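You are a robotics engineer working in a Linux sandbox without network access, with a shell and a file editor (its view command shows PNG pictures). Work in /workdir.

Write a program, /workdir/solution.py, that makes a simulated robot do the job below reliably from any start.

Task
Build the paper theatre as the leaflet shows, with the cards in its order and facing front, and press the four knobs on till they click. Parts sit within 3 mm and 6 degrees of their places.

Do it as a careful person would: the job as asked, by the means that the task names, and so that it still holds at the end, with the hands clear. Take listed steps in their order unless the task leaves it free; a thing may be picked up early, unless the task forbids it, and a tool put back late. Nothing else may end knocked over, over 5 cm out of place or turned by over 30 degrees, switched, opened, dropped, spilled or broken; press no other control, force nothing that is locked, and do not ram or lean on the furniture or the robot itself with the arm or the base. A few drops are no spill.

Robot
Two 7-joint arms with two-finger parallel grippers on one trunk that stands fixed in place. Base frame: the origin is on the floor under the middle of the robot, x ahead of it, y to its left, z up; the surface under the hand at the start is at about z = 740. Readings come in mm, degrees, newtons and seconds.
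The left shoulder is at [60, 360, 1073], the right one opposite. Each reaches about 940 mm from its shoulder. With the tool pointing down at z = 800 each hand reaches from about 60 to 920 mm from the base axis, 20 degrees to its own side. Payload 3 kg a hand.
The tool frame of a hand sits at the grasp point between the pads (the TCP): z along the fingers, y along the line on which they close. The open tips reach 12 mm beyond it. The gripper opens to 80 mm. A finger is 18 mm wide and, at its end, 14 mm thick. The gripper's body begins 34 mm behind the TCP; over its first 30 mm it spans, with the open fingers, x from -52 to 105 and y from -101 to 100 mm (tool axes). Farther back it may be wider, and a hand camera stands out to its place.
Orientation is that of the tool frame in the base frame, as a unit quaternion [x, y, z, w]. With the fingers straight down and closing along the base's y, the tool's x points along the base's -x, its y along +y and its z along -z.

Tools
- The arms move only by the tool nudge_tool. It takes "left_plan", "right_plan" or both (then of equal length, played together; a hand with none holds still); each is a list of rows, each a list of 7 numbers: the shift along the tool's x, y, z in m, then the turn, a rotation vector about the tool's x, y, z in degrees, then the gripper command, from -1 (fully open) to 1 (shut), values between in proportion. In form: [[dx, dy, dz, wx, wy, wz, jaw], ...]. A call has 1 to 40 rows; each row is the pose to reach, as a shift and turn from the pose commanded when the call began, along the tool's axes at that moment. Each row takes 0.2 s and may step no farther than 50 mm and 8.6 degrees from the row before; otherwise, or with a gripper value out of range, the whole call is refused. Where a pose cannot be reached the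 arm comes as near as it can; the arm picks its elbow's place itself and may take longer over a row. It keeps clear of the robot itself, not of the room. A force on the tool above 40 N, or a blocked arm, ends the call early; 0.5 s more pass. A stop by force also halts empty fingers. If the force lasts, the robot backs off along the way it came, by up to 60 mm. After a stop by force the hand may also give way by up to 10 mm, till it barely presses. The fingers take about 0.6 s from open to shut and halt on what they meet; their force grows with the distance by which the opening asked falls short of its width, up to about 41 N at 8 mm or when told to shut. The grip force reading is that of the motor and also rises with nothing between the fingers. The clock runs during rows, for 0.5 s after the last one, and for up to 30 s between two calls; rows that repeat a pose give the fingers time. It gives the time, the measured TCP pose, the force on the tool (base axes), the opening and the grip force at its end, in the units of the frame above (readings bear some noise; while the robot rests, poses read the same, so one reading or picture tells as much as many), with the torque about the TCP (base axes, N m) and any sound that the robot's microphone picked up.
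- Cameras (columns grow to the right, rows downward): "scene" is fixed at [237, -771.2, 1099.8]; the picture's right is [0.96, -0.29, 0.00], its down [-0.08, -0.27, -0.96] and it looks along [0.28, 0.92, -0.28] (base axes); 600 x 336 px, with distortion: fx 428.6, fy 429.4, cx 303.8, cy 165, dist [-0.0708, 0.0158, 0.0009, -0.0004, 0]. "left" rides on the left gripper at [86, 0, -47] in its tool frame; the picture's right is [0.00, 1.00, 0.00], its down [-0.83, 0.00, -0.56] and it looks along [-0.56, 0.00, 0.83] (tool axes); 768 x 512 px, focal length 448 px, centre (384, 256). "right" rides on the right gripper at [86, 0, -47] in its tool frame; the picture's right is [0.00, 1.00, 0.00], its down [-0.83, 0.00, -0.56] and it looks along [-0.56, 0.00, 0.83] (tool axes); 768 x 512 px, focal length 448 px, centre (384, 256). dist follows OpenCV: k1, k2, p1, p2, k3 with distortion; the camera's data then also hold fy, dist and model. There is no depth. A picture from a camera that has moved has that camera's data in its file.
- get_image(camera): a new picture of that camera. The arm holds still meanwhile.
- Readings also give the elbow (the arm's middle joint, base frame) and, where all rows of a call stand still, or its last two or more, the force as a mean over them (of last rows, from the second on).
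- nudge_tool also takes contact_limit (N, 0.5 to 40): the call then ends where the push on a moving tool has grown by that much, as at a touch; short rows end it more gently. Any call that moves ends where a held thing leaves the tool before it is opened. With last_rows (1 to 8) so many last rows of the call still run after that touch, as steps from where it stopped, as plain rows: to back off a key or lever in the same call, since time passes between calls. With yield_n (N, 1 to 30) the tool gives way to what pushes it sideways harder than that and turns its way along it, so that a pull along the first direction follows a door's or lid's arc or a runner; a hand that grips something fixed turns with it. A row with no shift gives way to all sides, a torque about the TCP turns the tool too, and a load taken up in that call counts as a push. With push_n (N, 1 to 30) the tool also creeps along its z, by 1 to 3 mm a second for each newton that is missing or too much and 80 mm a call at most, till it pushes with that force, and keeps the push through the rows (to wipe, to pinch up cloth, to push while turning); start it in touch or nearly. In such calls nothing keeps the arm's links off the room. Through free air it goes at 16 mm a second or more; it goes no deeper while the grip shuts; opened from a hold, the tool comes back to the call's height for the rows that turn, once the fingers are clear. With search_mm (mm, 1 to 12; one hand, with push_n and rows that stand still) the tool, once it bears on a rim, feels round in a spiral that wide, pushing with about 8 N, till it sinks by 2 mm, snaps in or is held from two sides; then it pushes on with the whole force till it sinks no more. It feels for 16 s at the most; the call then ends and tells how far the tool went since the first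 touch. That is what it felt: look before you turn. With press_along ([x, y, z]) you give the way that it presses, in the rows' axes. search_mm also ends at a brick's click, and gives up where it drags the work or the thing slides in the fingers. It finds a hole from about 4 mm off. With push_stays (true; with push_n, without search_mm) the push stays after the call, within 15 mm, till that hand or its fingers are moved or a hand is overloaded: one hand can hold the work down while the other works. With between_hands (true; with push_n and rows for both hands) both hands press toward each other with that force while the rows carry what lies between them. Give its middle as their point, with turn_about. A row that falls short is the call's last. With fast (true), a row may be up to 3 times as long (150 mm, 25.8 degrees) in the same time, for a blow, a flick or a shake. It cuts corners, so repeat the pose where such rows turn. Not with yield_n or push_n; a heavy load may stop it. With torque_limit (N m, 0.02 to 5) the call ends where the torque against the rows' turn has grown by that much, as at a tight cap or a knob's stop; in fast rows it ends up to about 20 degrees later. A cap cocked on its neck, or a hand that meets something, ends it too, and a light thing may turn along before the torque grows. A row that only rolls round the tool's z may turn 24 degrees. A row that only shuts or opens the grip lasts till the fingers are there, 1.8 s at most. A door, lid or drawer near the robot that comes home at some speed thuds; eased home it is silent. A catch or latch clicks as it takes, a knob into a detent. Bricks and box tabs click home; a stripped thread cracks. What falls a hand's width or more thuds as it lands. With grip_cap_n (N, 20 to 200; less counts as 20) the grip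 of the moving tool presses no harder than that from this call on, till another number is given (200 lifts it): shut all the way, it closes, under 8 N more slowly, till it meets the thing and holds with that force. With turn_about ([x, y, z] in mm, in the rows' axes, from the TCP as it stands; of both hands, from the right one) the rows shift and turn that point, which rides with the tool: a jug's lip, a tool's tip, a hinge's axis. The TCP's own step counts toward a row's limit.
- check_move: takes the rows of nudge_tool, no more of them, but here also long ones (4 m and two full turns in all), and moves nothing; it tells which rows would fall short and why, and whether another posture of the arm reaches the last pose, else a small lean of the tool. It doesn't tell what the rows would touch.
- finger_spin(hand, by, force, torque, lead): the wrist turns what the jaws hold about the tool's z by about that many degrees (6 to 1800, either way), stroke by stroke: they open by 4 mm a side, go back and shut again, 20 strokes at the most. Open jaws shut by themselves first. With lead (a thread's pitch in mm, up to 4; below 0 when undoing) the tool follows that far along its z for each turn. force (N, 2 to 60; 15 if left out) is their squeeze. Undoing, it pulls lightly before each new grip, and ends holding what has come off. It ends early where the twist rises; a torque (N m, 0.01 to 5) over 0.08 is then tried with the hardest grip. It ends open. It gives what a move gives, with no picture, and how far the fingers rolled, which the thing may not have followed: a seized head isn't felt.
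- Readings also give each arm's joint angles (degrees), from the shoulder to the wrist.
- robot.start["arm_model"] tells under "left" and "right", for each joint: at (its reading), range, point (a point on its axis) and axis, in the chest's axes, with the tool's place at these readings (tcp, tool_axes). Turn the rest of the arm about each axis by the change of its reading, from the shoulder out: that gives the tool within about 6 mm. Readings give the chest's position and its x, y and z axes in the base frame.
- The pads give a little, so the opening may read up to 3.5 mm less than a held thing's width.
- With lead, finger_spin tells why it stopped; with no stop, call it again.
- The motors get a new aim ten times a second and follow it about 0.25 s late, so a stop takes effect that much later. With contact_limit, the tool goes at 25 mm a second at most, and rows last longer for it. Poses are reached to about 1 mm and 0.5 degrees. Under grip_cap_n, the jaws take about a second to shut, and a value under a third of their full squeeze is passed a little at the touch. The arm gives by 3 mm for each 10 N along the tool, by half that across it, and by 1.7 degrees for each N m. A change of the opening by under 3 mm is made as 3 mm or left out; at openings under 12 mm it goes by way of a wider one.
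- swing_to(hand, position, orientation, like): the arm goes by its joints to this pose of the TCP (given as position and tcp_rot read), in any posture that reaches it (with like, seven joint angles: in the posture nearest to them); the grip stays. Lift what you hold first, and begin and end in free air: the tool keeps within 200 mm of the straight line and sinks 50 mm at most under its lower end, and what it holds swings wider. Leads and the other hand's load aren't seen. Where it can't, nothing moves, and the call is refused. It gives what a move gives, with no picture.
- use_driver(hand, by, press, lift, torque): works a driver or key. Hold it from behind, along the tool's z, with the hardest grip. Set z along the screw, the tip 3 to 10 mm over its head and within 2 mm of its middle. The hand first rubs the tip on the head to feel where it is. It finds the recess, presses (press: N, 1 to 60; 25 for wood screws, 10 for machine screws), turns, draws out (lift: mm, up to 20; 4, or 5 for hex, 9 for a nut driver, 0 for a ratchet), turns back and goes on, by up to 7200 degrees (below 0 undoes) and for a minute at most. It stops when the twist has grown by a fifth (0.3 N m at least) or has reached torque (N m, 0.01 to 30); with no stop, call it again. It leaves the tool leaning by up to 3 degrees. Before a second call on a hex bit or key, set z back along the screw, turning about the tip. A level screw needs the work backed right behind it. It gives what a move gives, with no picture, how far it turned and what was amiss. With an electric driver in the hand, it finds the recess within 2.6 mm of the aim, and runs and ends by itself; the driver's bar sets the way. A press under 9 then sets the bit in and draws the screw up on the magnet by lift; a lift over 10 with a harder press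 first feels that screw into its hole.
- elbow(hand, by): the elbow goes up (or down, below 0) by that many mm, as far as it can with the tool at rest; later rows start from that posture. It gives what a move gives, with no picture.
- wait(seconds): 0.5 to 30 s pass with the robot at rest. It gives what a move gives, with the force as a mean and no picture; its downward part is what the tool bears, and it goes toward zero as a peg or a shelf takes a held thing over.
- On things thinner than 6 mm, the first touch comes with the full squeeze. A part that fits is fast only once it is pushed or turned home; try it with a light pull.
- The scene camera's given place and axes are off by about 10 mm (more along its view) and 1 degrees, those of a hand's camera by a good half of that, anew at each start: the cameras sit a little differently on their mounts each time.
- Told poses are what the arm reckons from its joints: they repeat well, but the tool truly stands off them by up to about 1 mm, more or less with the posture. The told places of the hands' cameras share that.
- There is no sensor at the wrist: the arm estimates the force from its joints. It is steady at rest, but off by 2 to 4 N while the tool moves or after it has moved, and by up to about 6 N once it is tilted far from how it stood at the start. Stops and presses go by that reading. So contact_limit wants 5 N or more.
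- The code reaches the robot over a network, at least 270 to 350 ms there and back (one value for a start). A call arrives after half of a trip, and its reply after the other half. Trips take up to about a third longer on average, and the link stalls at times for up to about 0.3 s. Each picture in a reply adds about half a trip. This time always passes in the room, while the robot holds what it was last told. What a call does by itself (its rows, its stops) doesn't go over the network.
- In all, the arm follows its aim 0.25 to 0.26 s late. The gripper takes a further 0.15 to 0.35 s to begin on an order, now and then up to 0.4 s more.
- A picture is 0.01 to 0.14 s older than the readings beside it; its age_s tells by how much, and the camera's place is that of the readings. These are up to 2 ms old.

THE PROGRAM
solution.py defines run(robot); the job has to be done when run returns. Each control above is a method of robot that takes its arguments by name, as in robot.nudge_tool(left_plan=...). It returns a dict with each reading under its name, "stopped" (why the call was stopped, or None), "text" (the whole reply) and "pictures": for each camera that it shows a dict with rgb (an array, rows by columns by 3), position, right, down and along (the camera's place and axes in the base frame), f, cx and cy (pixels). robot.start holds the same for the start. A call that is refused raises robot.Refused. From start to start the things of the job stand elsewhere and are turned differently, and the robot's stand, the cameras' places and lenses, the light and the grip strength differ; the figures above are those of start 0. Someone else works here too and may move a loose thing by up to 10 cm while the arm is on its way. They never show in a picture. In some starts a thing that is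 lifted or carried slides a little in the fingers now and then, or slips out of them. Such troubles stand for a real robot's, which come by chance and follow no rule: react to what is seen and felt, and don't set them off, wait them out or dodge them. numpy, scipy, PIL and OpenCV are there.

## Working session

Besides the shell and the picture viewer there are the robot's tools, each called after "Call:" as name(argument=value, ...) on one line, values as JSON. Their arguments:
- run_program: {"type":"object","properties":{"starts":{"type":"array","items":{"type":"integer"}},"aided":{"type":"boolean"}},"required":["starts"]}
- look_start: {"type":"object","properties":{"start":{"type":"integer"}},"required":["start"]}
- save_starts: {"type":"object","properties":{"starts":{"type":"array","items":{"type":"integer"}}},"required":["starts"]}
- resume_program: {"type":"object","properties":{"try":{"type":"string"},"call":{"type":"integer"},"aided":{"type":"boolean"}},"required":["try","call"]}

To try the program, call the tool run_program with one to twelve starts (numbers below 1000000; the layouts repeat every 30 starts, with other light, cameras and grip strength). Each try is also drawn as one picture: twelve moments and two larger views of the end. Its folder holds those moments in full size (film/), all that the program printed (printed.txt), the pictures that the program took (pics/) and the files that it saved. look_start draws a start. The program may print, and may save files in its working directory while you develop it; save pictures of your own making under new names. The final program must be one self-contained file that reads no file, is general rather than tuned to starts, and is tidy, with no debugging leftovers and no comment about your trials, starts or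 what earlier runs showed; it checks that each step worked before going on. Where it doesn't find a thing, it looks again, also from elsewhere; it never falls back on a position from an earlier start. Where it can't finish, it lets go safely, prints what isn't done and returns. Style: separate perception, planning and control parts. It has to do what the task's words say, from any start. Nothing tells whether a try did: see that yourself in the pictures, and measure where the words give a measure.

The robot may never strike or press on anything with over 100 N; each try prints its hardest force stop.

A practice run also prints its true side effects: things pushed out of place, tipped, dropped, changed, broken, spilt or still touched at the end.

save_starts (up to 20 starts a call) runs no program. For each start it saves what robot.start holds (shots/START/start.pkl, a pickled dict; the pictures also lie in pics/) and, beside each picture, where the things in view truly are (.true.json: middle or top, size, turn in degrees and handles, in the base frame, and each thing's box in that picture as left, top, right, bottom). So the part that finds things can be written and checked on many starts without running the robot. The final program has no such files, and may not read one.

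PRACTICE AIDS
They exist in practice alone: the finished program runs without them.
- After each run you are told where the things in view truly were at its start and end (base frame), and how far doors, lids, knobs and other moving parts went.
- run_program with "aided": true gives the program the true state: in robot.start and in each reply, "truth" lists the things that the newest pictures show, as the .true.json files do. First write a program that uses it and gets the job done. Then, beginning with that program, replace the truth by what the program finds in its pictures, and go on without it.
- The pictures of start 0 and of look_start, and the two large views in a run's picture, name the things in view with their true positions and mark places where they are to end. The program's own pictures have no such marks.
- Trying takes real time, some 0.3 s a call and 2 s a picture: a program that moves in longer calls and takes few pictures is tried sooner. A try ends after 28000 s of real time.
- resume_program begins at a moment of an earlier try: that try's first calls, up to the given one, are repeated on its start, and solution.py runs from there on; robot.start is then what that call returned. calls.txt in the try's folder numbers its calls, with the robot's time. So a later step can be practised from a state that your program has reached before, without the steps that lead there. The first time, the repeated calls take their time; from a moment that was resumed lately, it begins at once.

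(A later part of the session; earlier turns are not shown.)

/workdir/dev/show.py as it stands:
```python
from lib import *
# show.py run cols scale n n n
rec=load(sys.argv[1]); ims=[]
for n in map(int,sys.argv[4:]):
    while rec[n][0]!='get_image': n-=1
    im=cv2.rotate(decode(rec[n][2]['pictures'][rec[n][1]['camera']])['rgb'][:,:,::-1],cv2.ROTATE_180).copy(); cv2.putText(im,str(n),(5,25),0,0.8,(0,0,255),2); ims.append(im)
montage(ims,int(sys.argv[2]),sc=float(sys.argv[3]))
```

```bash
cd /workdir/dev && python3 show.py 032_start11 3 0.6 165 167 171 && cp /tmp/m.png /tmp/m1.png && python3 show.py 032_start6 3 0.6 380 386 453 && python3 -c "
import cv2,numpy as np; cv2.imwrite('/tmp/m.png',np.vstack([cv2.imread('/tmp/m1.png'),cv2.imread('/tmp/m.png')]))"
```

```text
(no output)
```

View /tmp/m.png

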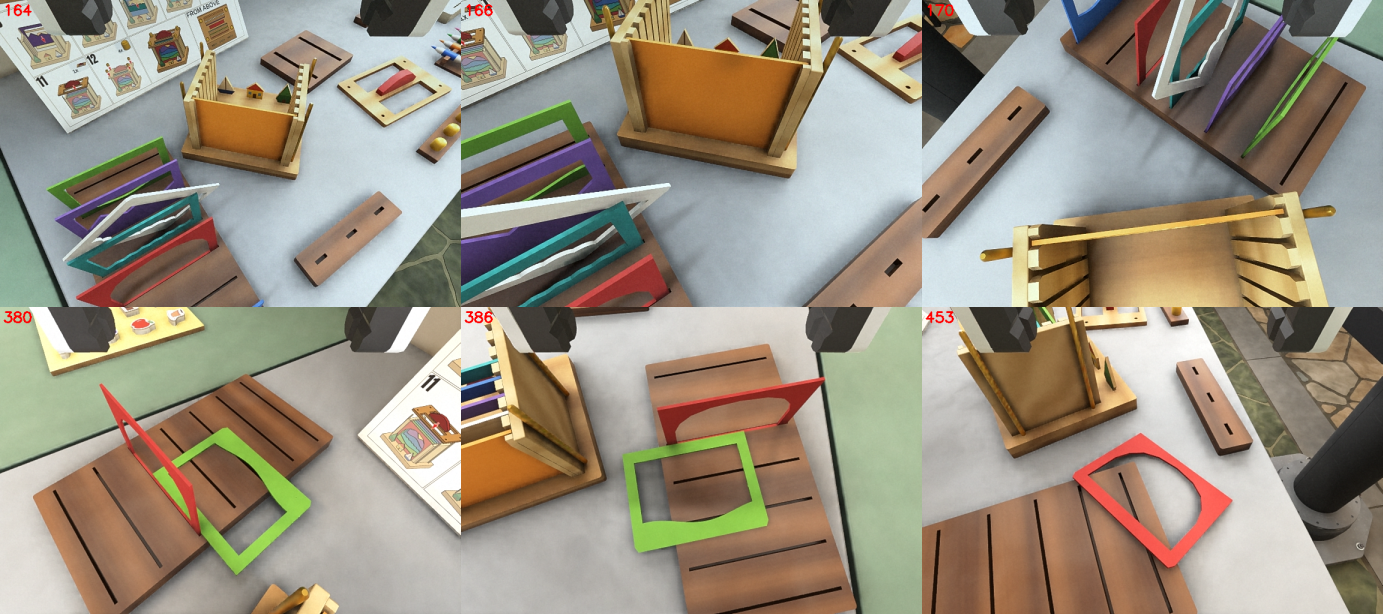

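```bash
cd /workdir; ls; wc -l src/*; cat build.sh
```

```text
__pycache__
bak
build.sh
dev
pics
runs
shots
solution.py
src
start0
summ.py
    96 src/10_geometry.py
   290 src/20_kit.py
   360 src/30_perception.py
   311 src/40_scene.py
   183 src/45_search.py
    77 src/50_planning.py
   126 src/55_planner.py
   108 src/56_room.py
   231 src/57_regrasp.py
   195 src/60_control.py
    89 src/65_site.py
   146 src/68_fitting.py
    95 src/70_handler.py
   155 src/75_rescue.py
    79 src/80_job.py
    55 src/90_dev.py
  2596 total
#!/bin/bash
# ./build.sh | ./build.sh final | ./build.sh resume RUN CALL
cd /workdir
if [ "$1" = final ]; then cat src/[1-8]*.py | grep -v '# DEV$' > solution.py; else cat src/[1-9]*.py > solution.py; fi
if [ "$1" = resume ]; then python3 -c "
print('Site.survey = lambda s: _restore(type(\"B\", (), dict(site=s, scene=s.scene)), _pickle.loads(%r))' % open('runs/$2/state_$3.pkl','rb').read())" >> solution.py; fi
[ -n "$EXTRA" ] && cat $EXTRA >> solution.py
python3 -m py_compile solution.py
```

```bash
cd /workdir; cat src/10_geometry.py src/20_kit.py
```

```text
"""Builds the paper theatre with two arms and their hand cameras.

The file has five parts: the kit (shapes and places), perception, planning, control and the job itself.
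Lengths are in mm, angles in degrees, and a pose is a 4 x 4 matrix.
"""
import collections
import contextlib
import functools
import itertools
import operator

import cv2
import numpy as np
from scipy.linalg import block_diag
from scipy.optimize import least_squares, linear_sum_assignment
from scipy.spatial import ConvexHull, KDTree
from scipy.spatial.transform import Rotation

# ======================================================================================================================
# Poses
# ======================================================================================================================


def pose(shift=(0, 0, 0), turn=(0, 0, 0)):
    """The pose with this origin and this rotation vector."""
    matrix = np.eye(4)
    matrix[:3, :3] = cv2.Rodrigues(np.radians(np.asarray(turn, float)))[0]
    matrix[:3, 3] = shift
    return matrix


def upright(x, y, z, yaw=0.0):
    return pose((x, y, z), (0, 0, yaw))


def raised(matrix, height):
    return pose((0, 0, height)) @ matrix


def inverse(matrix):
    result = np.eye(4)
    result[:3, :3] = matrix[:3, :3].T
    result[:3, 3] = -matrix[:3, :3].T @ matrix[:3, 3]
    return result


def apply(matrix, points):
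    return np.asarray(points, float) @ matrix[:3, :3].T + matrix[:3, 3]


def about(point, turn):
    """The pose that turns things about a point."""
    return pose(point, turn) @ pose(np.negative(point))


def offset(first, second):
    """Shift and rotation vector that lead from the first pose to the second, in the axes of the first."""
    step = inverse(first) @ second
    return np.concatenate([step[:3, 3], Rotation.from_matrix(step[:3, :3]).as_rotvec(degrees=True)])


def between(first, second, share):
    step = share * offset(first, second)
    return first @ pose(step[:3], step[3:])


def distinct(poses, count, gap):
    """The first few of the poses that differ from one another by more than the gap."""
    chosen = []
    for matrix in poses:
        if len(chosen) < count and all(length(offset(other, matrix)) > gap for other in chosen):
            chosen.append(matrix)
    return chosen


def yaw_of(matrix):
    return float(np.degrees(np.arctan2(matrix[1, 0], matrix[0, 0])))


def levelled(matrix, height):
    return upright(*matrix[:2, 3], height, yaw_of(matrix))


def wrap(angle):
    return (angle + 180) % 360 - 180


def length(vector):
    return np.linalg.norm(vector, axis=-1)


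def unit(vector):
    vector = np.asarray(vector, float)
    return vector / np.maximum(length(vector), 1e-12)[..., None]


# ======================================================================================================================
# The kit: shapes of the parts and their places
# ======================================================================================================================

TABLE = 740.0
SIGNS = (-1, 1)
FLAT, SMALL = ("figure", "wall", "card"), ("figure", "knob")
OPEN = 80.0                         # the widest opening of the fingers
TIP = 12.0                          # how far the fingers reach beyond the tool's origin
FLOOR = 18.0                        # top of the stage's plate
TAB = 8.0                           # how deep a figure sits in the plate
FOOT = 10.0                         # how deep a wall sits in it
WALL_LEAN = 2.8                     # a wall that nothing holds leans this far towards its ribs
WALL_TOP = FLOOR - FOOT + 112.0
ROOF_TOP = WALL_TOP + 8.0
POST_TOP = 138.0
BOX_MIDDLE = 16.0                   # walls, cards and roof lie this far behind the middle of the plate
POSTS = [(77.7 * i, BOX_MIDDLE + 42.0 * j) for j in (1, -1) for i in SIGNS]
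GROOVES = [45.0 - 15.0 * i for i in range(7)]
SLOTS = [(-52.0, -62.0), (0.0, -62.0), (52.0, -62.0)]
WALL_X = 70.5

# As the leaflet shows them: the figures from left to right and the cards from back to front, with their colours.
FIGURE_COLOURS = {"tree": [(35, 90, 45), (35, 90, 45), (60, 125, 55)],
                  "house": [(170, 135, 35), (170, 135, 35), (150, 50, 30)],
                  "boat": [(35, 50, 115), (200, 190, 175), (200, 190, 175)]}
CARD_COLOURS = {"sky": (240, 150, 40), "cloud": (225, 220, 210), "mountain": (125, 85, 170), "hill": (70, 120, 190),
                "lake": (55, 160, 160), "meadow": (115, 170, 55), "curtain": (200, 60, 55)}
# Where these colours are: rows of points (distances from the middle, height) and the depth of the face.
PAINT = {"figure": (FIGURE_COLOURS, [((5, 7, 9), 13), ((2, 3, 4), 23), ((2, 3), 31)], 2.2),
         "card": (CARD_COLOURS, [((10, 20, 30, 40, 50, 60), 95)], 1.4)}
LIGHT_WOOD, DARK_WOOD, GREY = (213, 163, 102), (131, 95, 72), 185
# The colours of all things, each at its height on the thing.
COATS = dict(
    stage={0: LIGHT_WOOD}, wall={0: LIGHT_WOOD}, roof={4: LIGHT_WOOD, 13: (215, 75, 65)}, knob={0: (213, 163, 40)},
    **dict.fromkeys(("card rack", "wall stand", "knob strip", "figure stand"), {0: DARK_WOOD}),
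    **{name: {0: colour} for name, colour in CARD_COLOURS.items()},
    **{name: dict(zip((13, 23, 31), colours)) for name, colours in FIGURE_COLOURS.items()})
# Most cards are frames. These are their narrow bars: the middle of a piece (x and z), and the way across it.
UPPER_BARS = [(x, 93, 0) for x in (-38, 0, 38)] + [(60.5 * side, 72, 90) for side in SIGNS]
LOWER_BARS = [(x, 6, 0) for x in (-25, 0, 25)]
BARS = dict(dict.fromkeys(CARD_COLOURS, UPPER_BARS), sky=[], cloud=LOWER_BARS, curtain=LOWER_BARS)
BAR_WIDTH = 14.0
FIGURE_PROFILES = {"tree": [(11, 8), (11, 11), (15, 15.7), (0, 50)],
                   "house": [(14, 8), (14, 27), (16, 27), (0, 42)],
                   "boat": [(11, 8), (17, 17), (14, 17), (0, 46)]}


class Shape:
    """A rigid shape: the edges that show in pictures, the convex solids that hide things, and its colour from above."""

    def __init__(self, tone=None):
        self.edges = []             # start, end, direction of the darker side (zero where unknown)
        self.rods = []              # upright cylinders: x, y, radius, bottom, top
        self.caps = []              # rounded tops of rods on the z axis: flat radius, height of the rim, rounding
        self.solids = []            # half spaces: outward normals, distances
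        self.corners = []
        self.patches = []           # points of the top face, which has the given tone
        self.tone = tone
        self.bevel = 0.0            # how far the edges may show off their lines

    def line(self, start, end, dark=(0, 0, 0)):
        self.edges.append((start, end, dark))

    def ring(self, points, hole=False, trim=0.0):
        points = np.array(points, float)
        for start, end in zip(points, np.roll(points, -1, axis=0)):
            cut = trim * unit(end - start)
            self.line(start + cut, end - cut, hole * unit(points.mean(axis=0) - (start + end) / 2))

    def rectangle(self, x, y, z, half_x, half_y, **style):
        self.ring([(x + i * half_x, y + j * half_y, z) for i, j in ((-1, -1), (1, -1), (1, 1), (-1, 1))], **style)

    def circle(self, x, y, z, radius, **style):
        self.ring([(x + radius * np.cos(a), y + radius * np.sin(a), z) for a in np.arange(16) * np.pi / 8], **style)

    def solid(self, corners):
        planes = np.unique(ConvexHull(corners).equations.round(6), axis=0)
        self.solids.append((planes[:, :3], -planes[:, 3]))
        self.corners.extend(corners)

    def box(self, xs, ys, zs):
        self.solid(list(itertools.product(xs, ys, zs)))

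    def rod(self, x, y, radius, bottom, top, rounding):
        self.rods.append((x, y, radius, bottom, top - rounding))
        levels = ((radius, bottom), (radius, top - rounding), (radius - rounding, top))
        self.solid([(x + r * np.cos(a), y + r * np.sin(a), z) for a in np.arange(8) * np.pi / 4 for r, z in levels])

    def bounds(self):
        return np.min(self.corners, axis=0), np.max(self.corners, axis=0)

    def middle(self):
        return np.mean(self.bounds, axis=0)

    def contains(self, points):
        return np.any([np.all(points @ normals.T <= distances, axis=1) for normals, distances in self.solids], axis=0)

    def hull(self):
        low, high = self.bounds
        return np.vstack([np.eye(3), -np.eye(3)]), np.concatenate([high, -low])

    def cloud(self):
        """Points along all edges and rods, for judging distances."""
        lines = [edge[:2] for edge in self.edges]
        lines += [((x + i * r, y + j * r, low), (x + i * r, y + j * r, high + 2))
                  for x, y, r, low, high in self.rods for i, j in ((1, 0), (-1, 0), (0, 1), (0, -1))]
        return np.vstack([self.corners] + [np.linspace(a, b, 2 + int(length(np.subtract(b, a)) / 4))
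                                           for a, b in lines])


def slab_shape(half_x, half_y, height, tone="dark"):
    shape = Shape(tone)
    shape.bevel = 0.55
    shape.rectangle(0, 0, height, half_x, half_y, trim=3.0)
    shape.box((-half_x, half_x), (-half_y, half_y), (0, height))
    shape.patches = [(x, y, height) for x in np.linspace(5 - half_x, half_x - 5, 2 + int(half_x / 14))
                     for y in np.linspace(5 - half_y, half_y - 5, 2 + int(half_y / 14))]
    return shape


def stage_shape():
    """The front of the stage is towards its -y."""
    shape = slab_shape(90, 80, FLOOR, "light")
    for x, y in SLOTS:
        shape.rectangle(x, y, FLOOR, 8.2, 2.15, hole=True)
    for side in SIGNS:
        shape.rectangle(side * WALL_X, BOX_MIDDLE, FLOOR, 4.15, 54.25, hole=True)
    for x, y in POSTS:
        shape.rod(x, y, 2.45, FLOOR, POST_TOP, 1.5)
    return shape


def post_tip_shape(height):
    shape = Shape()
    shape.rod(0, 0, 2.45, 0, height, 1.5)
    return shape


def flat_shape(half_outline, thickness):
    """Flat parts stand on their origin, with x along the foot and y through the faces."""
    shape = Shape()
    outline = half_outline + [(-x, z) for x, z in half_outline[::-1] if x]
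    faces = (-thickness / 2, thickness / 2)
    for y in faces:
        shape.ring([(x, y, z) for x, z in outline])
    for x, z in outline:
        shape.line(*[(x, y, z) for y in faces])
    for low, high in zip(half_outline, half_outline[1:]):
        if high[1] > low[1]:
            shape.solid([(i * x, y, z) for x, z in (low, high) for i in SIGNS for y in faces])
    return shape


def figure_shape(profile):
    return flat_shape([(6.8, 0), (8, 1.2), (8, TAB)] + profile, 4.1)


def card_shape():
    return flat_shape([(62.5, 0), (65.5, 5), (65.5, 100)], 2.4)


def wall_shape():
    """The ribs are on the -y side, and they taper at the top."""
    shape = flat_shape([(52, 0), (54, 2), (54, 112)], 8)
    borders = [54.0] + [groove + i * 1.4 for groove in GROOVES for i in (1, -1)] + [-54.0]
    for high, low in zip(borders[::2], borders[1::2]):
        profile = [(low, FOOT), (low, 108), (low + 1.4, 112), (high - 1.4, 112), (high, 108), (high, FOOT)]
        shape.ring([(x, -9, z) for x, z in profile])
        for x, z in profile:
            if z != 108:
                shape.line((x, -9, z), (x, -4, z))
        shape.solid([(x, y, z) for x, z in profile for y in (-9, -3.5)])
    return shape


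def roof_shape():
    shape = Shape("light")
    shape.rectangle(0, 0, 8, 90, 60, trim=3.0)
    shape.box((-90, 90), (-13, 13), (0, 8))
    for side in SIGNS:
        shape.rectangle(0, side * 32, 8, 58, 19)
        shape.box((side * 58, side * 90), (-60, 60), (0, 8))
        shape.box((-90, 90), (side * 51, side * 60), (0, 8))
        shape.patches += [(side * x, y, 8) for x in (64, 85) for y in range(-54, 55, 18)]
        shape.patches += [(x, side * 55.5, 8) for x in range(-45, 46, 18)]
    for x, y in POSTS:
        shape.circle(x, y - BOX_MIDDLE, 8, 3.0, hole=True)
    crest = [(-45, 8), (-45, 18), (-20, 36), (0, 40), (20, 36), (45, 18), (45, 8)]
    for y in (-7, 7):
        shape.ring([(x, y, z) for x, z in crest])
    for x in (-45, 45):
        shape.line((x, -7, 8), (x, 7, 8))
    shape.solid([(x, y, z) for x, z in crest for y in (-7, 7)])
    return shape


def knob_shape():
    shape = Shape()
    shape.rod(0, 0, 8.5, 0, 18, 4)
    shape.caps.append((3, 12.5, 5.5))
    shape.circle(0, 0, 0, 8.55)
    return shape


def leaflet_shape():
    """The leaflet leans back from its lower edge, which runs along x. Only its bulk matters, so it is drawn wide."""
    shape = Shape()
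    for z in range(0, 270, 12):
        shape.line((-320, 0.57 * z, z), (320, 0.57 * z, z))
    shape.solid([(x, y, z) for x in (-320, 320) for y, z in ((0, 0), (150, 0), (150, 264))])
    return shape


def hand_boxes(opening):
    """The hand in its tool frame, as ranges of x, y and z: body, plug box, camera, its bracket, wrist and fingers."""
    boxes = [((-21, 21), (-102, 101), (-112, -34)), ((-53, -21), (-18, 18), (-82, -41)),
             ((72, 106), (-17, 17), (-78, -40)), ((21, 80), (-8, 8), (-95, -60)), ((-32, 32), (-40, 40), (-112, -64)),
             ((-46, 46), (-46, 46), (-260, -96))]
    for side in SIGNS:
        for half_x, inner, outer, zs in ((9.2, 0, 14.5, (-6, TIP)), (10, 6, 20, (-15, -6)), (11, 10, 27, (-34, -15))):
            boxes.append(((-half_x, half_x), sorted(side * (opening / 2 + y) for y in (inner, outer)), zs))
    return np.array(boxes, float)


@functools.cache
def hand_corners(opening):
    return np.array([list(itertools.product(*box)) for box in hand_boxes(opening)])


@functools.cache
def hand_cloud(opening):
    """Points all over the hand, and a little beyond it."""
    grids = [itertools.product(*[np.linspace(low - 2, high + 2, 2 + int((high - low) / 14)) for low, high in box])
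             for box in hand_boxes(opening)]
    return np.array(list(itertools.chain(*grids)))


class Thing:
    """A shape at a pose. The pose is kept relative to whatever carries the thing: a stand, the stage or a hand."""

    def __init__(self, kind, shape, local=None, parent=None, name=None):
        self.kind, self.name, self.shape, self.parent = kind, name or kind, shape, parent
        self.local = self.seat = np.eye(4) if local is None else local
        self.home = parent

    @property
    def pose(self):
        return self.local if self.parent is None else self.parent.pose @ self.local

    def carries(self, thing):
        return thing is not None and (thing is self or self.carries(thing.parent))

    def footprint(self, place, margin):
        """The corners of what the thing would cover of the table at a place."""
        low, high = self.shape.bounds
        (x0, y0, _), (x1, y1, _) = low - margin, high + margin
        return apply(place, [(x0, y0, 0), (x1, y0, 0), (x1, y1, 0), (x0, y1, 0)])[:, :2].astype(np.float32)

    def attach(self, parent):
        """Lets another carrier take the thing along, from where it is."""
        self.local = self.pose if parent is None else inverse(parent.pose) @ self.pose
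        self.parent = parent


# The stands: half length, half width and height; half the size of a slot; the parts in a new kit, and their places.
Stand = collections.namedtuple("Stand", "size slot part shape places")
STANDS = {"card rack": Stand((75, 144.9, 16.8), (66.75, 1.4), "card", card_shape(),
                             [(0, 42 * i, 5) for i in range(-3, 4)]),
          "wall stand": Stand((75, 62.5, 14.6), (4.2, 54.8), "wall", wall_shape(),
                              [(40 * i, 0, 5, -90 * i) for i in SIGNS]),
          "knob strip": Stand((89.8, 15.8, 9.2), None, "knob", knob_shape(),
                              [(45 * i - 67.5, 0, 10) for i in range(4)]),
          "figure stand": Stand((80.1, 20, 13.7), (8.75, 2.15), "figure", figure_shape(FIGURE_PROFILES["boat"]),
                                [(55 * i, 0, 6) for i in (-1, 0, 1)])}


def stocked(kind):
    """A thing that stands on the table, followed by the parts that it holds in a new kit."""
    if kind not in STANDS:
        return [Thing(kind, stage_shape() if kind == "stage" else roof_shape())]
    size, _, part, shape, places = STANDS[kind]
    stand = Thing(kind, slab_shape(*size))
    return [stand] + [Thing(part, shape, upright(*place), stand) for place in places]
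```

```bash
cd /workdir; cat src/50_planning.py src/55_planner.py src/56_room.py
```

```text
# ======================================================================================================================
# Planning
# ======================================================================================================================

DOWN = np.diag([-1.0, 1.0, -1.0, 1.0])      # fingers down, the camera on the robot's side


def hand_pose(x, y, z, yaw=0.0, pitch=0.0):
    """The hand with its fingers down. With a pitch above zero, its camera looks more steeply down."""
    return upright(x, y, z, yaw) @ pose(turn=(0, pitch, 0)) @ DOWN


def looking_at(point, distance, yaw, pitch=0.0):
    """The pose of a hand whose camera has the point in the middle of the picture's free part."""
    return hand_pose(*point, yaw, pitch) @ pose(-Eye.MOUNT[:3, 3] - distance * unit((-0.47, 0, 0.88)))


class Reach:
    """What one arm can reach, from the robot's own model of it."""

    def __init__(self, side, start):
        model = start["arm_model"][side]
        points = np.array(model["point"])
        axis = np.array(model["tool_axes"][2])
        to_tool = np.array(model["tcp"]) - points[5]
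        self.shoulder = np.array(start["chest position"]) + points[0]
        self.full_length = length(points[3] - points[1]) + length(points[5] - points[3])
        self.tool_length = to_tool @ axis
        self.wrist_offset = length(to_tool - self.tool_length * axis)
        self.sign = 1 if side == "left" else -1
        self.roll_middle = np.mean(model["range"][6])
        self.roll_range = np.ptp(model["range"][6]) / 2

    def spare_length(self, hands):
        """How much farther the arm could stretch at these poses."""
        ray = ((self.shoulder - hands[..., None, :3, 3]) @ hands[..., :3, :3])[..., 0, :]
        return self.full_length - np.hypot(ray[..., 2] + self.tool_length, length(ray[..., :2]) - self.wrist_offset)

    def wrist(self, hand):
        """About where the forearm ends."""
        aside = unit(apply(inverse(hand), self.shoulder)[:2])
        return apply(hand, (*self.wrist_offset * aside, -self.tool_length))

    def turns(self, hands):
        """The hand's yaw, counted the way the wrist can turn, and the wrist's roll from the middle of its range."""
        yaw = np.degrees(np.arctan2(-hands[..., 1, 0] - hands[..., 0, 1], hands[..., 1, 1] - hands[..., 0, 0]))
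        bearing = np.degrees(np.arctan2(hands[..., 1, 3] - self.shoulder[1], hands[..., 0, 3] - self.shoulder[0]))
        roll = wrap(self.sign * (yaw - bearing) - self.roll_middle)
        return bearing + self.sign * (roll + self.roll_middle), roll

    def strain(self, hands):
        """Zero for a comfortable pose, and 1 or more for one that is out of reach."""
        spare_roll = self.roll_range - abs(self.turns(hands)[1])
        return np.maximum((45 - self.spare_length(hands)) / 41, (60 - spare_roll) / 42).clip(0) ** 2

    def overbend(self, hands):
        """How much more the fingers point away from the shoulder than the wrist allows with ease at that distance."""
        ray = hands[..., :2, 3] - self.shoulder[:2]
        return ((unit(ray) * hands[..., :2, 2]).sum(axis=-1) - np.maximum(0.3, (length(ray) - 400) / 500)).clip(0)

    def split(self, hand):
        """The hand's yaw, and its lean as a rotation vector."""
        yaw = self.turns(hand)[0]
        return yaw, offset(np.eye(4), hand @ DOWN @ upright(0, 0, 0, -yaw))[3:]

    def path(self, start, end, step, turn_step):
        """Poses on the straight way from start to end, with the wrist turning the way round that it can."""
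        (yaw0, lean0), (yaw1, lean1) = self.split(start), self.split(end)
        shift = end[:3, 3] - start[:3, 3]
        count = int(max(length(shift) / step, np.hypot(yaw1 - yaw0, length(lean1 - lean0)) / turn_step)) + 1
        shares = np.arange(1, count + 1) / count
        if length(shift) / count > 15 or abs(yaw1 - yaw0) / count > 4:
            shares = np.append(shares - 0.5 / count, 1)
        return [pose(start[:3, 3] + share * shift, lean0 + share * (lean1 - lean0))
                @ upright(0, 0, 0, yaw0 + share * (yaw1 - yaw0)) @ DOWN for share in shares]


# How each kind of thing is handled: its width in the fingers, their opening around it, the grasp point in the thing,
# the shifts and tilts within its plane that a grasp may have, and how far above its seat it enters and is let go.
Handling = collections.namedtuple("Handling", "width opening point shifts tilts entry release")
HANDLING = {"figure": Handling(4.0, 22, (0, 0, 26), (0,), (0, -9, 9, -16, 16), TAB, 0),
            "wall": Handling(13.0, 32, (0, -2.5, 100), (0, -20, 20), (0, -8, 8, -16, 16), FOOT, 0),
            "card": Handling(2.0, 18, (0, 0, 100), (0, -25, 25), (0, -8, 8, -16, 16), WALL_TOP - FLOOR, 15),
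            "roof": Handling(14.0, 36, (0, 0, 25), (0,), (0, -8, 8, -16, 16), POST_TOP - WALL_TOP, 0),
            "knob": Handling(16.5, 32, (0, 0, 15), (0,), (0,), POST_TOP - ROOF_TOP, 0),
            "post": Handling(5.0, 24, (0, 0, 0), (0,), (0,), 0, 0)}
IMPOSSIBLE = 10.0                   # the cost of each hand pose that is out of reach or has no room
FACING = ((90, -3), (60, -3), (120, -3))
ASKANCE = ((10, 15), (50, 15), (130, 15), (170, 15))
Transfer = collections.namedtuple("Transfer", "cost side part grasp seat")


def building_steps():
    """The steps of the leaflet. Each lists its parts: a name and the poses on the stage that are right for it."""
    steps = [[(name, [upright(x, y, FLOOR - TAB, yaw) for yaw in (0, 180)]) for name, (x, y) in zip(FIGURE_COLOURS, SLOTS)],
             [("wall", [upright(side * WALL_X, BOX_MIDDLE, FLOOR - FOOT, -90 * side)]) for side in SIGNS]]
    steps += [[(name, [upright(0, BOX_MIDDLE + y, FLOOR)])] for name, y in zip(CARD_COLOURS, GROOVES)]
    steps += [[("roof", [upright(0, BOX_MIDDLE, WALL_TOP, yaw) for yaw in (0, 180)])]]
    return steps + [[("knob", [upright(x, y, ROOF_TOP, yaw) for yaw in range(0, 360, 30)]) for x, y in POSTS]]


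def open_steps(scene):
    """What is left to do of the leaflet's steps."""
    taken = [part.seat[:3, 3] for part in scene.parts_of(scene["stage"])]
    steps = [[(name, seats) for name, seats in step if all(length(seats[0][:3, 3] - place) > 1 for place in taken)]
             for step in building_steps()]
    return [step for step in steps if step]


@functools.cache
def grasps(kind):
    """The ways to hold a thing: their costs, and the tool's poses in the thing's frame."""
    way = HANDLING[kind]
    choices = list(itertools.product(way.shifts, way.tilts, range(0, 360, 90 if kind in ("knob", "post") else 180)))
    return (np.array([(shift / 50) ** 2 + (tilt / 30) ** 2 for shift, tilt, _ in choices]),
            np.array([pose(np.add(way.point, (shift, 0, 0)), (0, tilt, 0)) @ upright(0, 0, 0, yaw) @ DOWN
                      for shift, tilt, yaw in choices]))


def reach_cost(reach, hands):
    """How hard it is for an arm to come down to these poses."""
    strain = np.maximum(reach.strain(hands), reach.strain(raised(hands, 140)))
    return strain + IMPOSSIBLE * (strain >= 1) + 0.1 * (reach.turns(hands)[1] / 150) ** 2 + 4 * reach.overbend(hands)


def crowding(hand, opening, points):
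    """How near the hand comes to the points on its way down to a pose: from 1 on it is too near."""
    boxes = hand_boxes(opening)
    boxes[:, 2, 0] = -260
    local = apply(inverse(hand), points)
    local = local[(length(local[:, :2]) < 125) & (local[:, 2] < 18), None]
    gaps = length(np.maximum(0, np.maximum(boxes[..., 0] - local, local - boxes[..., 1]))).min(axis=0, initial=99)
    body_gap, finger_gap = gaps[:-6].min(), gaps[-6:].min()
    return max(0.0, (16 - body_gap) / 11, (3 - finger_gap) / 2) ** 2


def room_cost(hand, opening, points):
    cost = crowding(hand, opening, points)
    return cost + IMPOSSIBLE * (cost >= 1)


def can_look(reach, hand, obstacles):
    return reach.strain(hand) < 0.4 and hand[0, 3] > 300 and not crowding(hand, 80, obstacles)


def viewpoints(scene, reach, base, distance, sides):
    """The hand poses from which an arm's camera can look at a thing from the given sides (its yaw and the pitch)."""
    hands = [looking_at(base.pose[:3, 3] + (0, 0, 45), distance, yaw_of(base.pose) + sign * yaw, pitch)
             for yaw, pitch in sides for sign in SIGNS]
    leaflet = scene.obstacles(*scene.things)
    return [hand for hand in hands if can_look(reach, hand, leaflet)]


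def circling(scene, reach, point, distance):
    """Up to four hand poses from which an arm's camera sees a point from different sides."""
    def is_blind(hand):
        return hidden_from((hand @ Eye.MOUNT)[:3, 3], [point + (0, 0, 20)], scene.things)[0]

    leaflet, hands = scene.obstacles(*scene.things), []
    for yaw in range(0, 360, 20):
        options = [looking_at(point, distance, yaw, pitch) for pitch in (0, 18, -15)]
        hands += sorted((hand for hand in options if can_look(reach, hand, leaflet)), key=is_blind)[:1]
    hands = list(itertools.filterfalse(is_blind, hands)) or hands
    hands.sort(key=lambda hand: reach.turns(hand)[1])
    return [hands[index] for index in sorted(set(np.linspace(0, len(hands) - 1, 4 * bool(hands)).round().astype(int)))]


def stepping_back(scene, reach, hand):
    """A pose near this one from which the camera also sees what is now straight below it."""
    leaflet = scene.obstacles(*scene.things)
    hands = [pose(shift * unit(hand[:3, 0] * (1, 1, 0))) @ hand @ pose(turn=(0, pitch, 0)) for shift, pitch in ((80, 0), (40, 10), (0, 20))]
    return min(hands, key=lambda other: max(reach.strain(other), 0.3) + crowding(other, 0, leaflet))


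def transfers(scene, reaches, name, seats):
    """For each loose part of that name and each arm: the costs, by reach alone, of all seats and grasps."""
    stage = scene["stage"]
    for part in scene.things:
        if part.name == name and part.parent is not stage:
            costs, hands = grasps(part.kind)
            at_seats = stage.pose @ np.array(seats)[:, None] @ hands
            for side, reach in reaches.items():
                yield part, side, costs + reach_cost(reach, part.pose @ hands) + reach_cost(reach, at_seats)


def plan_transfer(scene, reaches, step):
    """The easiest way to bring one of a step's parts to its seat."""
    options = [Transfer(cost, side, part, grasps(part.kind)[1][grasp], seats[seat]) for name, seats in step
               for part, side, costs in transfers(scene, reaches, name, seats)
               for (seat, grasp), cost in np.ndenumerate(costs)]
    obstacles = functools.cache(scene.obstacles)
    best = options[0]._replace(cost=np.inf)
    for option in sorted(options, key=lambda option: option.cost):
        cost, _, part, grasp, seat = option
        way = HANDLING[part.kind]
        for hand in (grasp, part.pose @ grasp, raised(scene["stage"].pose @ seat @ grasp, way.release)):
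            if cost < best.cost:
                cost += room_cost(hand, way.opening, part.shape.cloud if hand is grasp else obstacles(part))
        if cost < best.cost:
            best = option._replace(cost=cost)
    return best


Slide = collections.namedtuple("Slide", "cost side part grasp way")
FRICTION_RADIUS = 105.0             # of the stage on the table: it tells how the stage turns when a post is pulled


def span_of(part, grasp):
    span = np.ptp(np.array(part.shape.corners) @ grasp[:3, 1])
    return BAR_WIDTH if part.kind == "card" and span > OPEN else min(span, OPEN)


def stance(part, grasp):
    """How a part that is held by this grasp can be put on a level floor.

    A flat part goes down as it hangs in an upright hand, and any other as nearly upright as the hand allows.
    """
    hand = apply(grasp, hand_corners(round(span_of(part, grasp) + 12)))
    for tilt in sorted(range(-180, 180, 3), key=abs):
        place = DOWN @ inverse(grasp) if part.kind in FLAT else pose(turn=tilt * grasp[:3, 1])
        place = raised(place, -apply(place, part.shape.corners)[:, 2].min())
        heights = apply(place, hand)[..., 2]
        if part.kind in FLAT or heights[:-6].min() > 7 and heights[-6:].min() > -1:
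            return place
    return pose()


def free_spots(scene, reach, part, grasp):
    """Different poses on the table, the best first, in which a part that is held by this grasp can be set down."""
    standing, obstacles = stance(part, grasp), scene.obstacles(part)
    margin = part.shape.bounds[1][2] + 25           # should it topple, it stays on the table
    xs, ys = (np.arange(low + margin, high - margin, 20) for low, high in zip(*scene.field))
    spots = np.array([upright(x, y, TABLE, yaw) for x in xs for y in ys for yaw in range(0, 360, 45)])
    costs = reach_cost(reach, spots @ standing @ grasp)
    for height, room in ((0, 60), (40, 125)):
        costs += room / KDTree(obstacles[obstacles[:, 2] >= TABLE + height, :2]).query(spots[:, :2, 3])[0].clip(1, room)
    options = ((cost + access_cost(scene, reach, spot @ standing @ grasp, span_of(part, grasp) + 12, obstacles), spot @ standing)
               for cost, spot in zip(np.sort(costs), spots[np.argsort(costs)]) if scene.has_room(part, spot))
    return distinct([place for _, place in sorted(itertools.islice(options, 300), key=operator.itemgetter(0))], 3, 60)


def slides(scene, base):
    """Ways along which a thing can be slid over the table: its poses, and what it may be held by for that."""
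    shares = np.linspace(0, 1, 6)
    pulls = [distance * upright(0, 0, 0, bearing)[:3, 0] for distance in (22, 43, 70, 100) for bearing in range(0, 360, 30)]
    kinds = ("wall", "roof") if base.kind == "stage" else ("wall", "card", "figure")
    handles = [part for part in scene.parts_of(base) if part.kind in kinds]
    for pull, turn in itertools.product([np.zeros(3)] + pulls, (0, -14, 14, -26, 26)) if handles else []:
        yield [pose(share * pull) @ base.pose @ upright(0, 0, 0, share * turn) for share in shares], handles
    for (x, y), pull in itertools.product(POSTS, pulls) if base.kind == "stage" else []:
        way = [base.pose]
        for share in np.diff(shares):
            post = apply(way[-1], (x, y, 0))
            lever = post - way[-1][:3, 3]
            turn = np.degrees(np.cross(lever, share * pull)[2] / (lever @ lever + FRICTION_RADIUS ** 2))
            way.append(pose(post + share * pull, (0, 0, turn)) @ pose(-post) @ way[-1])
        yield way, [Thing("post", post_tip_shape(depth), upright(x, y, POST_TOP - depth), base) for depth in (18, 3)]


def slide_cost(scene, base, way):
    """What speaks against sliding a thing along a way: things in the way, and ending far from where it stood."""
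    if not all(scene.has_room(base, place) for place in way[2:]):
        return np.inf
    moved, away = (length(offset(start, way[-1]).reshape(2, 3)) / (45, 27) for start in (way[0], base.seat))
    return 0.6 + 0.15 * moved.sum() + (away.max() > 1) * (0.5 if base.kind == "stage" else 5)


def outlook(scene, reaches, steps):
    """How hard these steps will be, by reach alone."""
    costs = [min(costs.min() for _, _, costs in transfers(scene, reaches, *job)) for step in steps for job in step]
    return 0.25 * np.minimum(costs, 3 + np.array(costs) / 20).sum()


def best_handle(scene, reaches, way, handles):
    """The easiest way to hold a thing while it slides along a way."""
    best = Slide(IMPOSSIBLE, None, None, None, way)
    for part, (side, reach) in itertools.product(handles, reaches.items()):
        costs, hands = grasps(part.kind)
        opening, base = HANDLING[part.kind].opening, part.parent
        for cost, grasp in zip(costs + reach_cost(reach, np.array(way)[:, None] @ part.local @ hands).max(axis=0), hands):
            if cost < best.cost:
                cost += room_cost(part.pose @ grasp, opening, scene.obstacles(part))
                cost += room_cost(way[-1] @ part.local @ grasp, opening, scene.obstacles(base, *scene.parts_of(base)))
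            if cost < best.cost - 0.05:
                best = Slide(cost, side, part, grasp, way)
    return best


def plan_slide(scene, reaches, steps, transfer):
    """A slide of the stage or of a stand that makes an awkward transfer easier, or None."""
    options = []
    for base in filter(None, (scene["stage"], transfer.part.parent)):
        for way, handles in list(slides(scene, base)):
            cost = slide_cost(scene, base, way)
            if cost < np.inf:
                with scene.supposing(base, way[-1]):
                    cost += outlook(scene, reaches, steps)
                    least = min(costs.min() for job in steps[0] for _, _, costs in transfers(scene, reaches, *job))
                options.append((cost + least, cost, base, way, handles))
    best, lowest = None, transfer.cost + outlook(scene, reaches, steps)
    for bound, cost, base, way, handles in sorted(options, key=lambda option: option[0]):
        if bound >= lowest:
            break
        with scene.supposing(base, way[-1]):
            cost += plan_transfer(scene, reaches, steps[0]).cost
        slide = best_handle(scene, reaches, way, handles if cost < lowest else [])
        if slide.part is not None and cost + slide.cost / 2 < lowest:
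            best, lowest = slide, cost + slide.cost / 2
    return best
```

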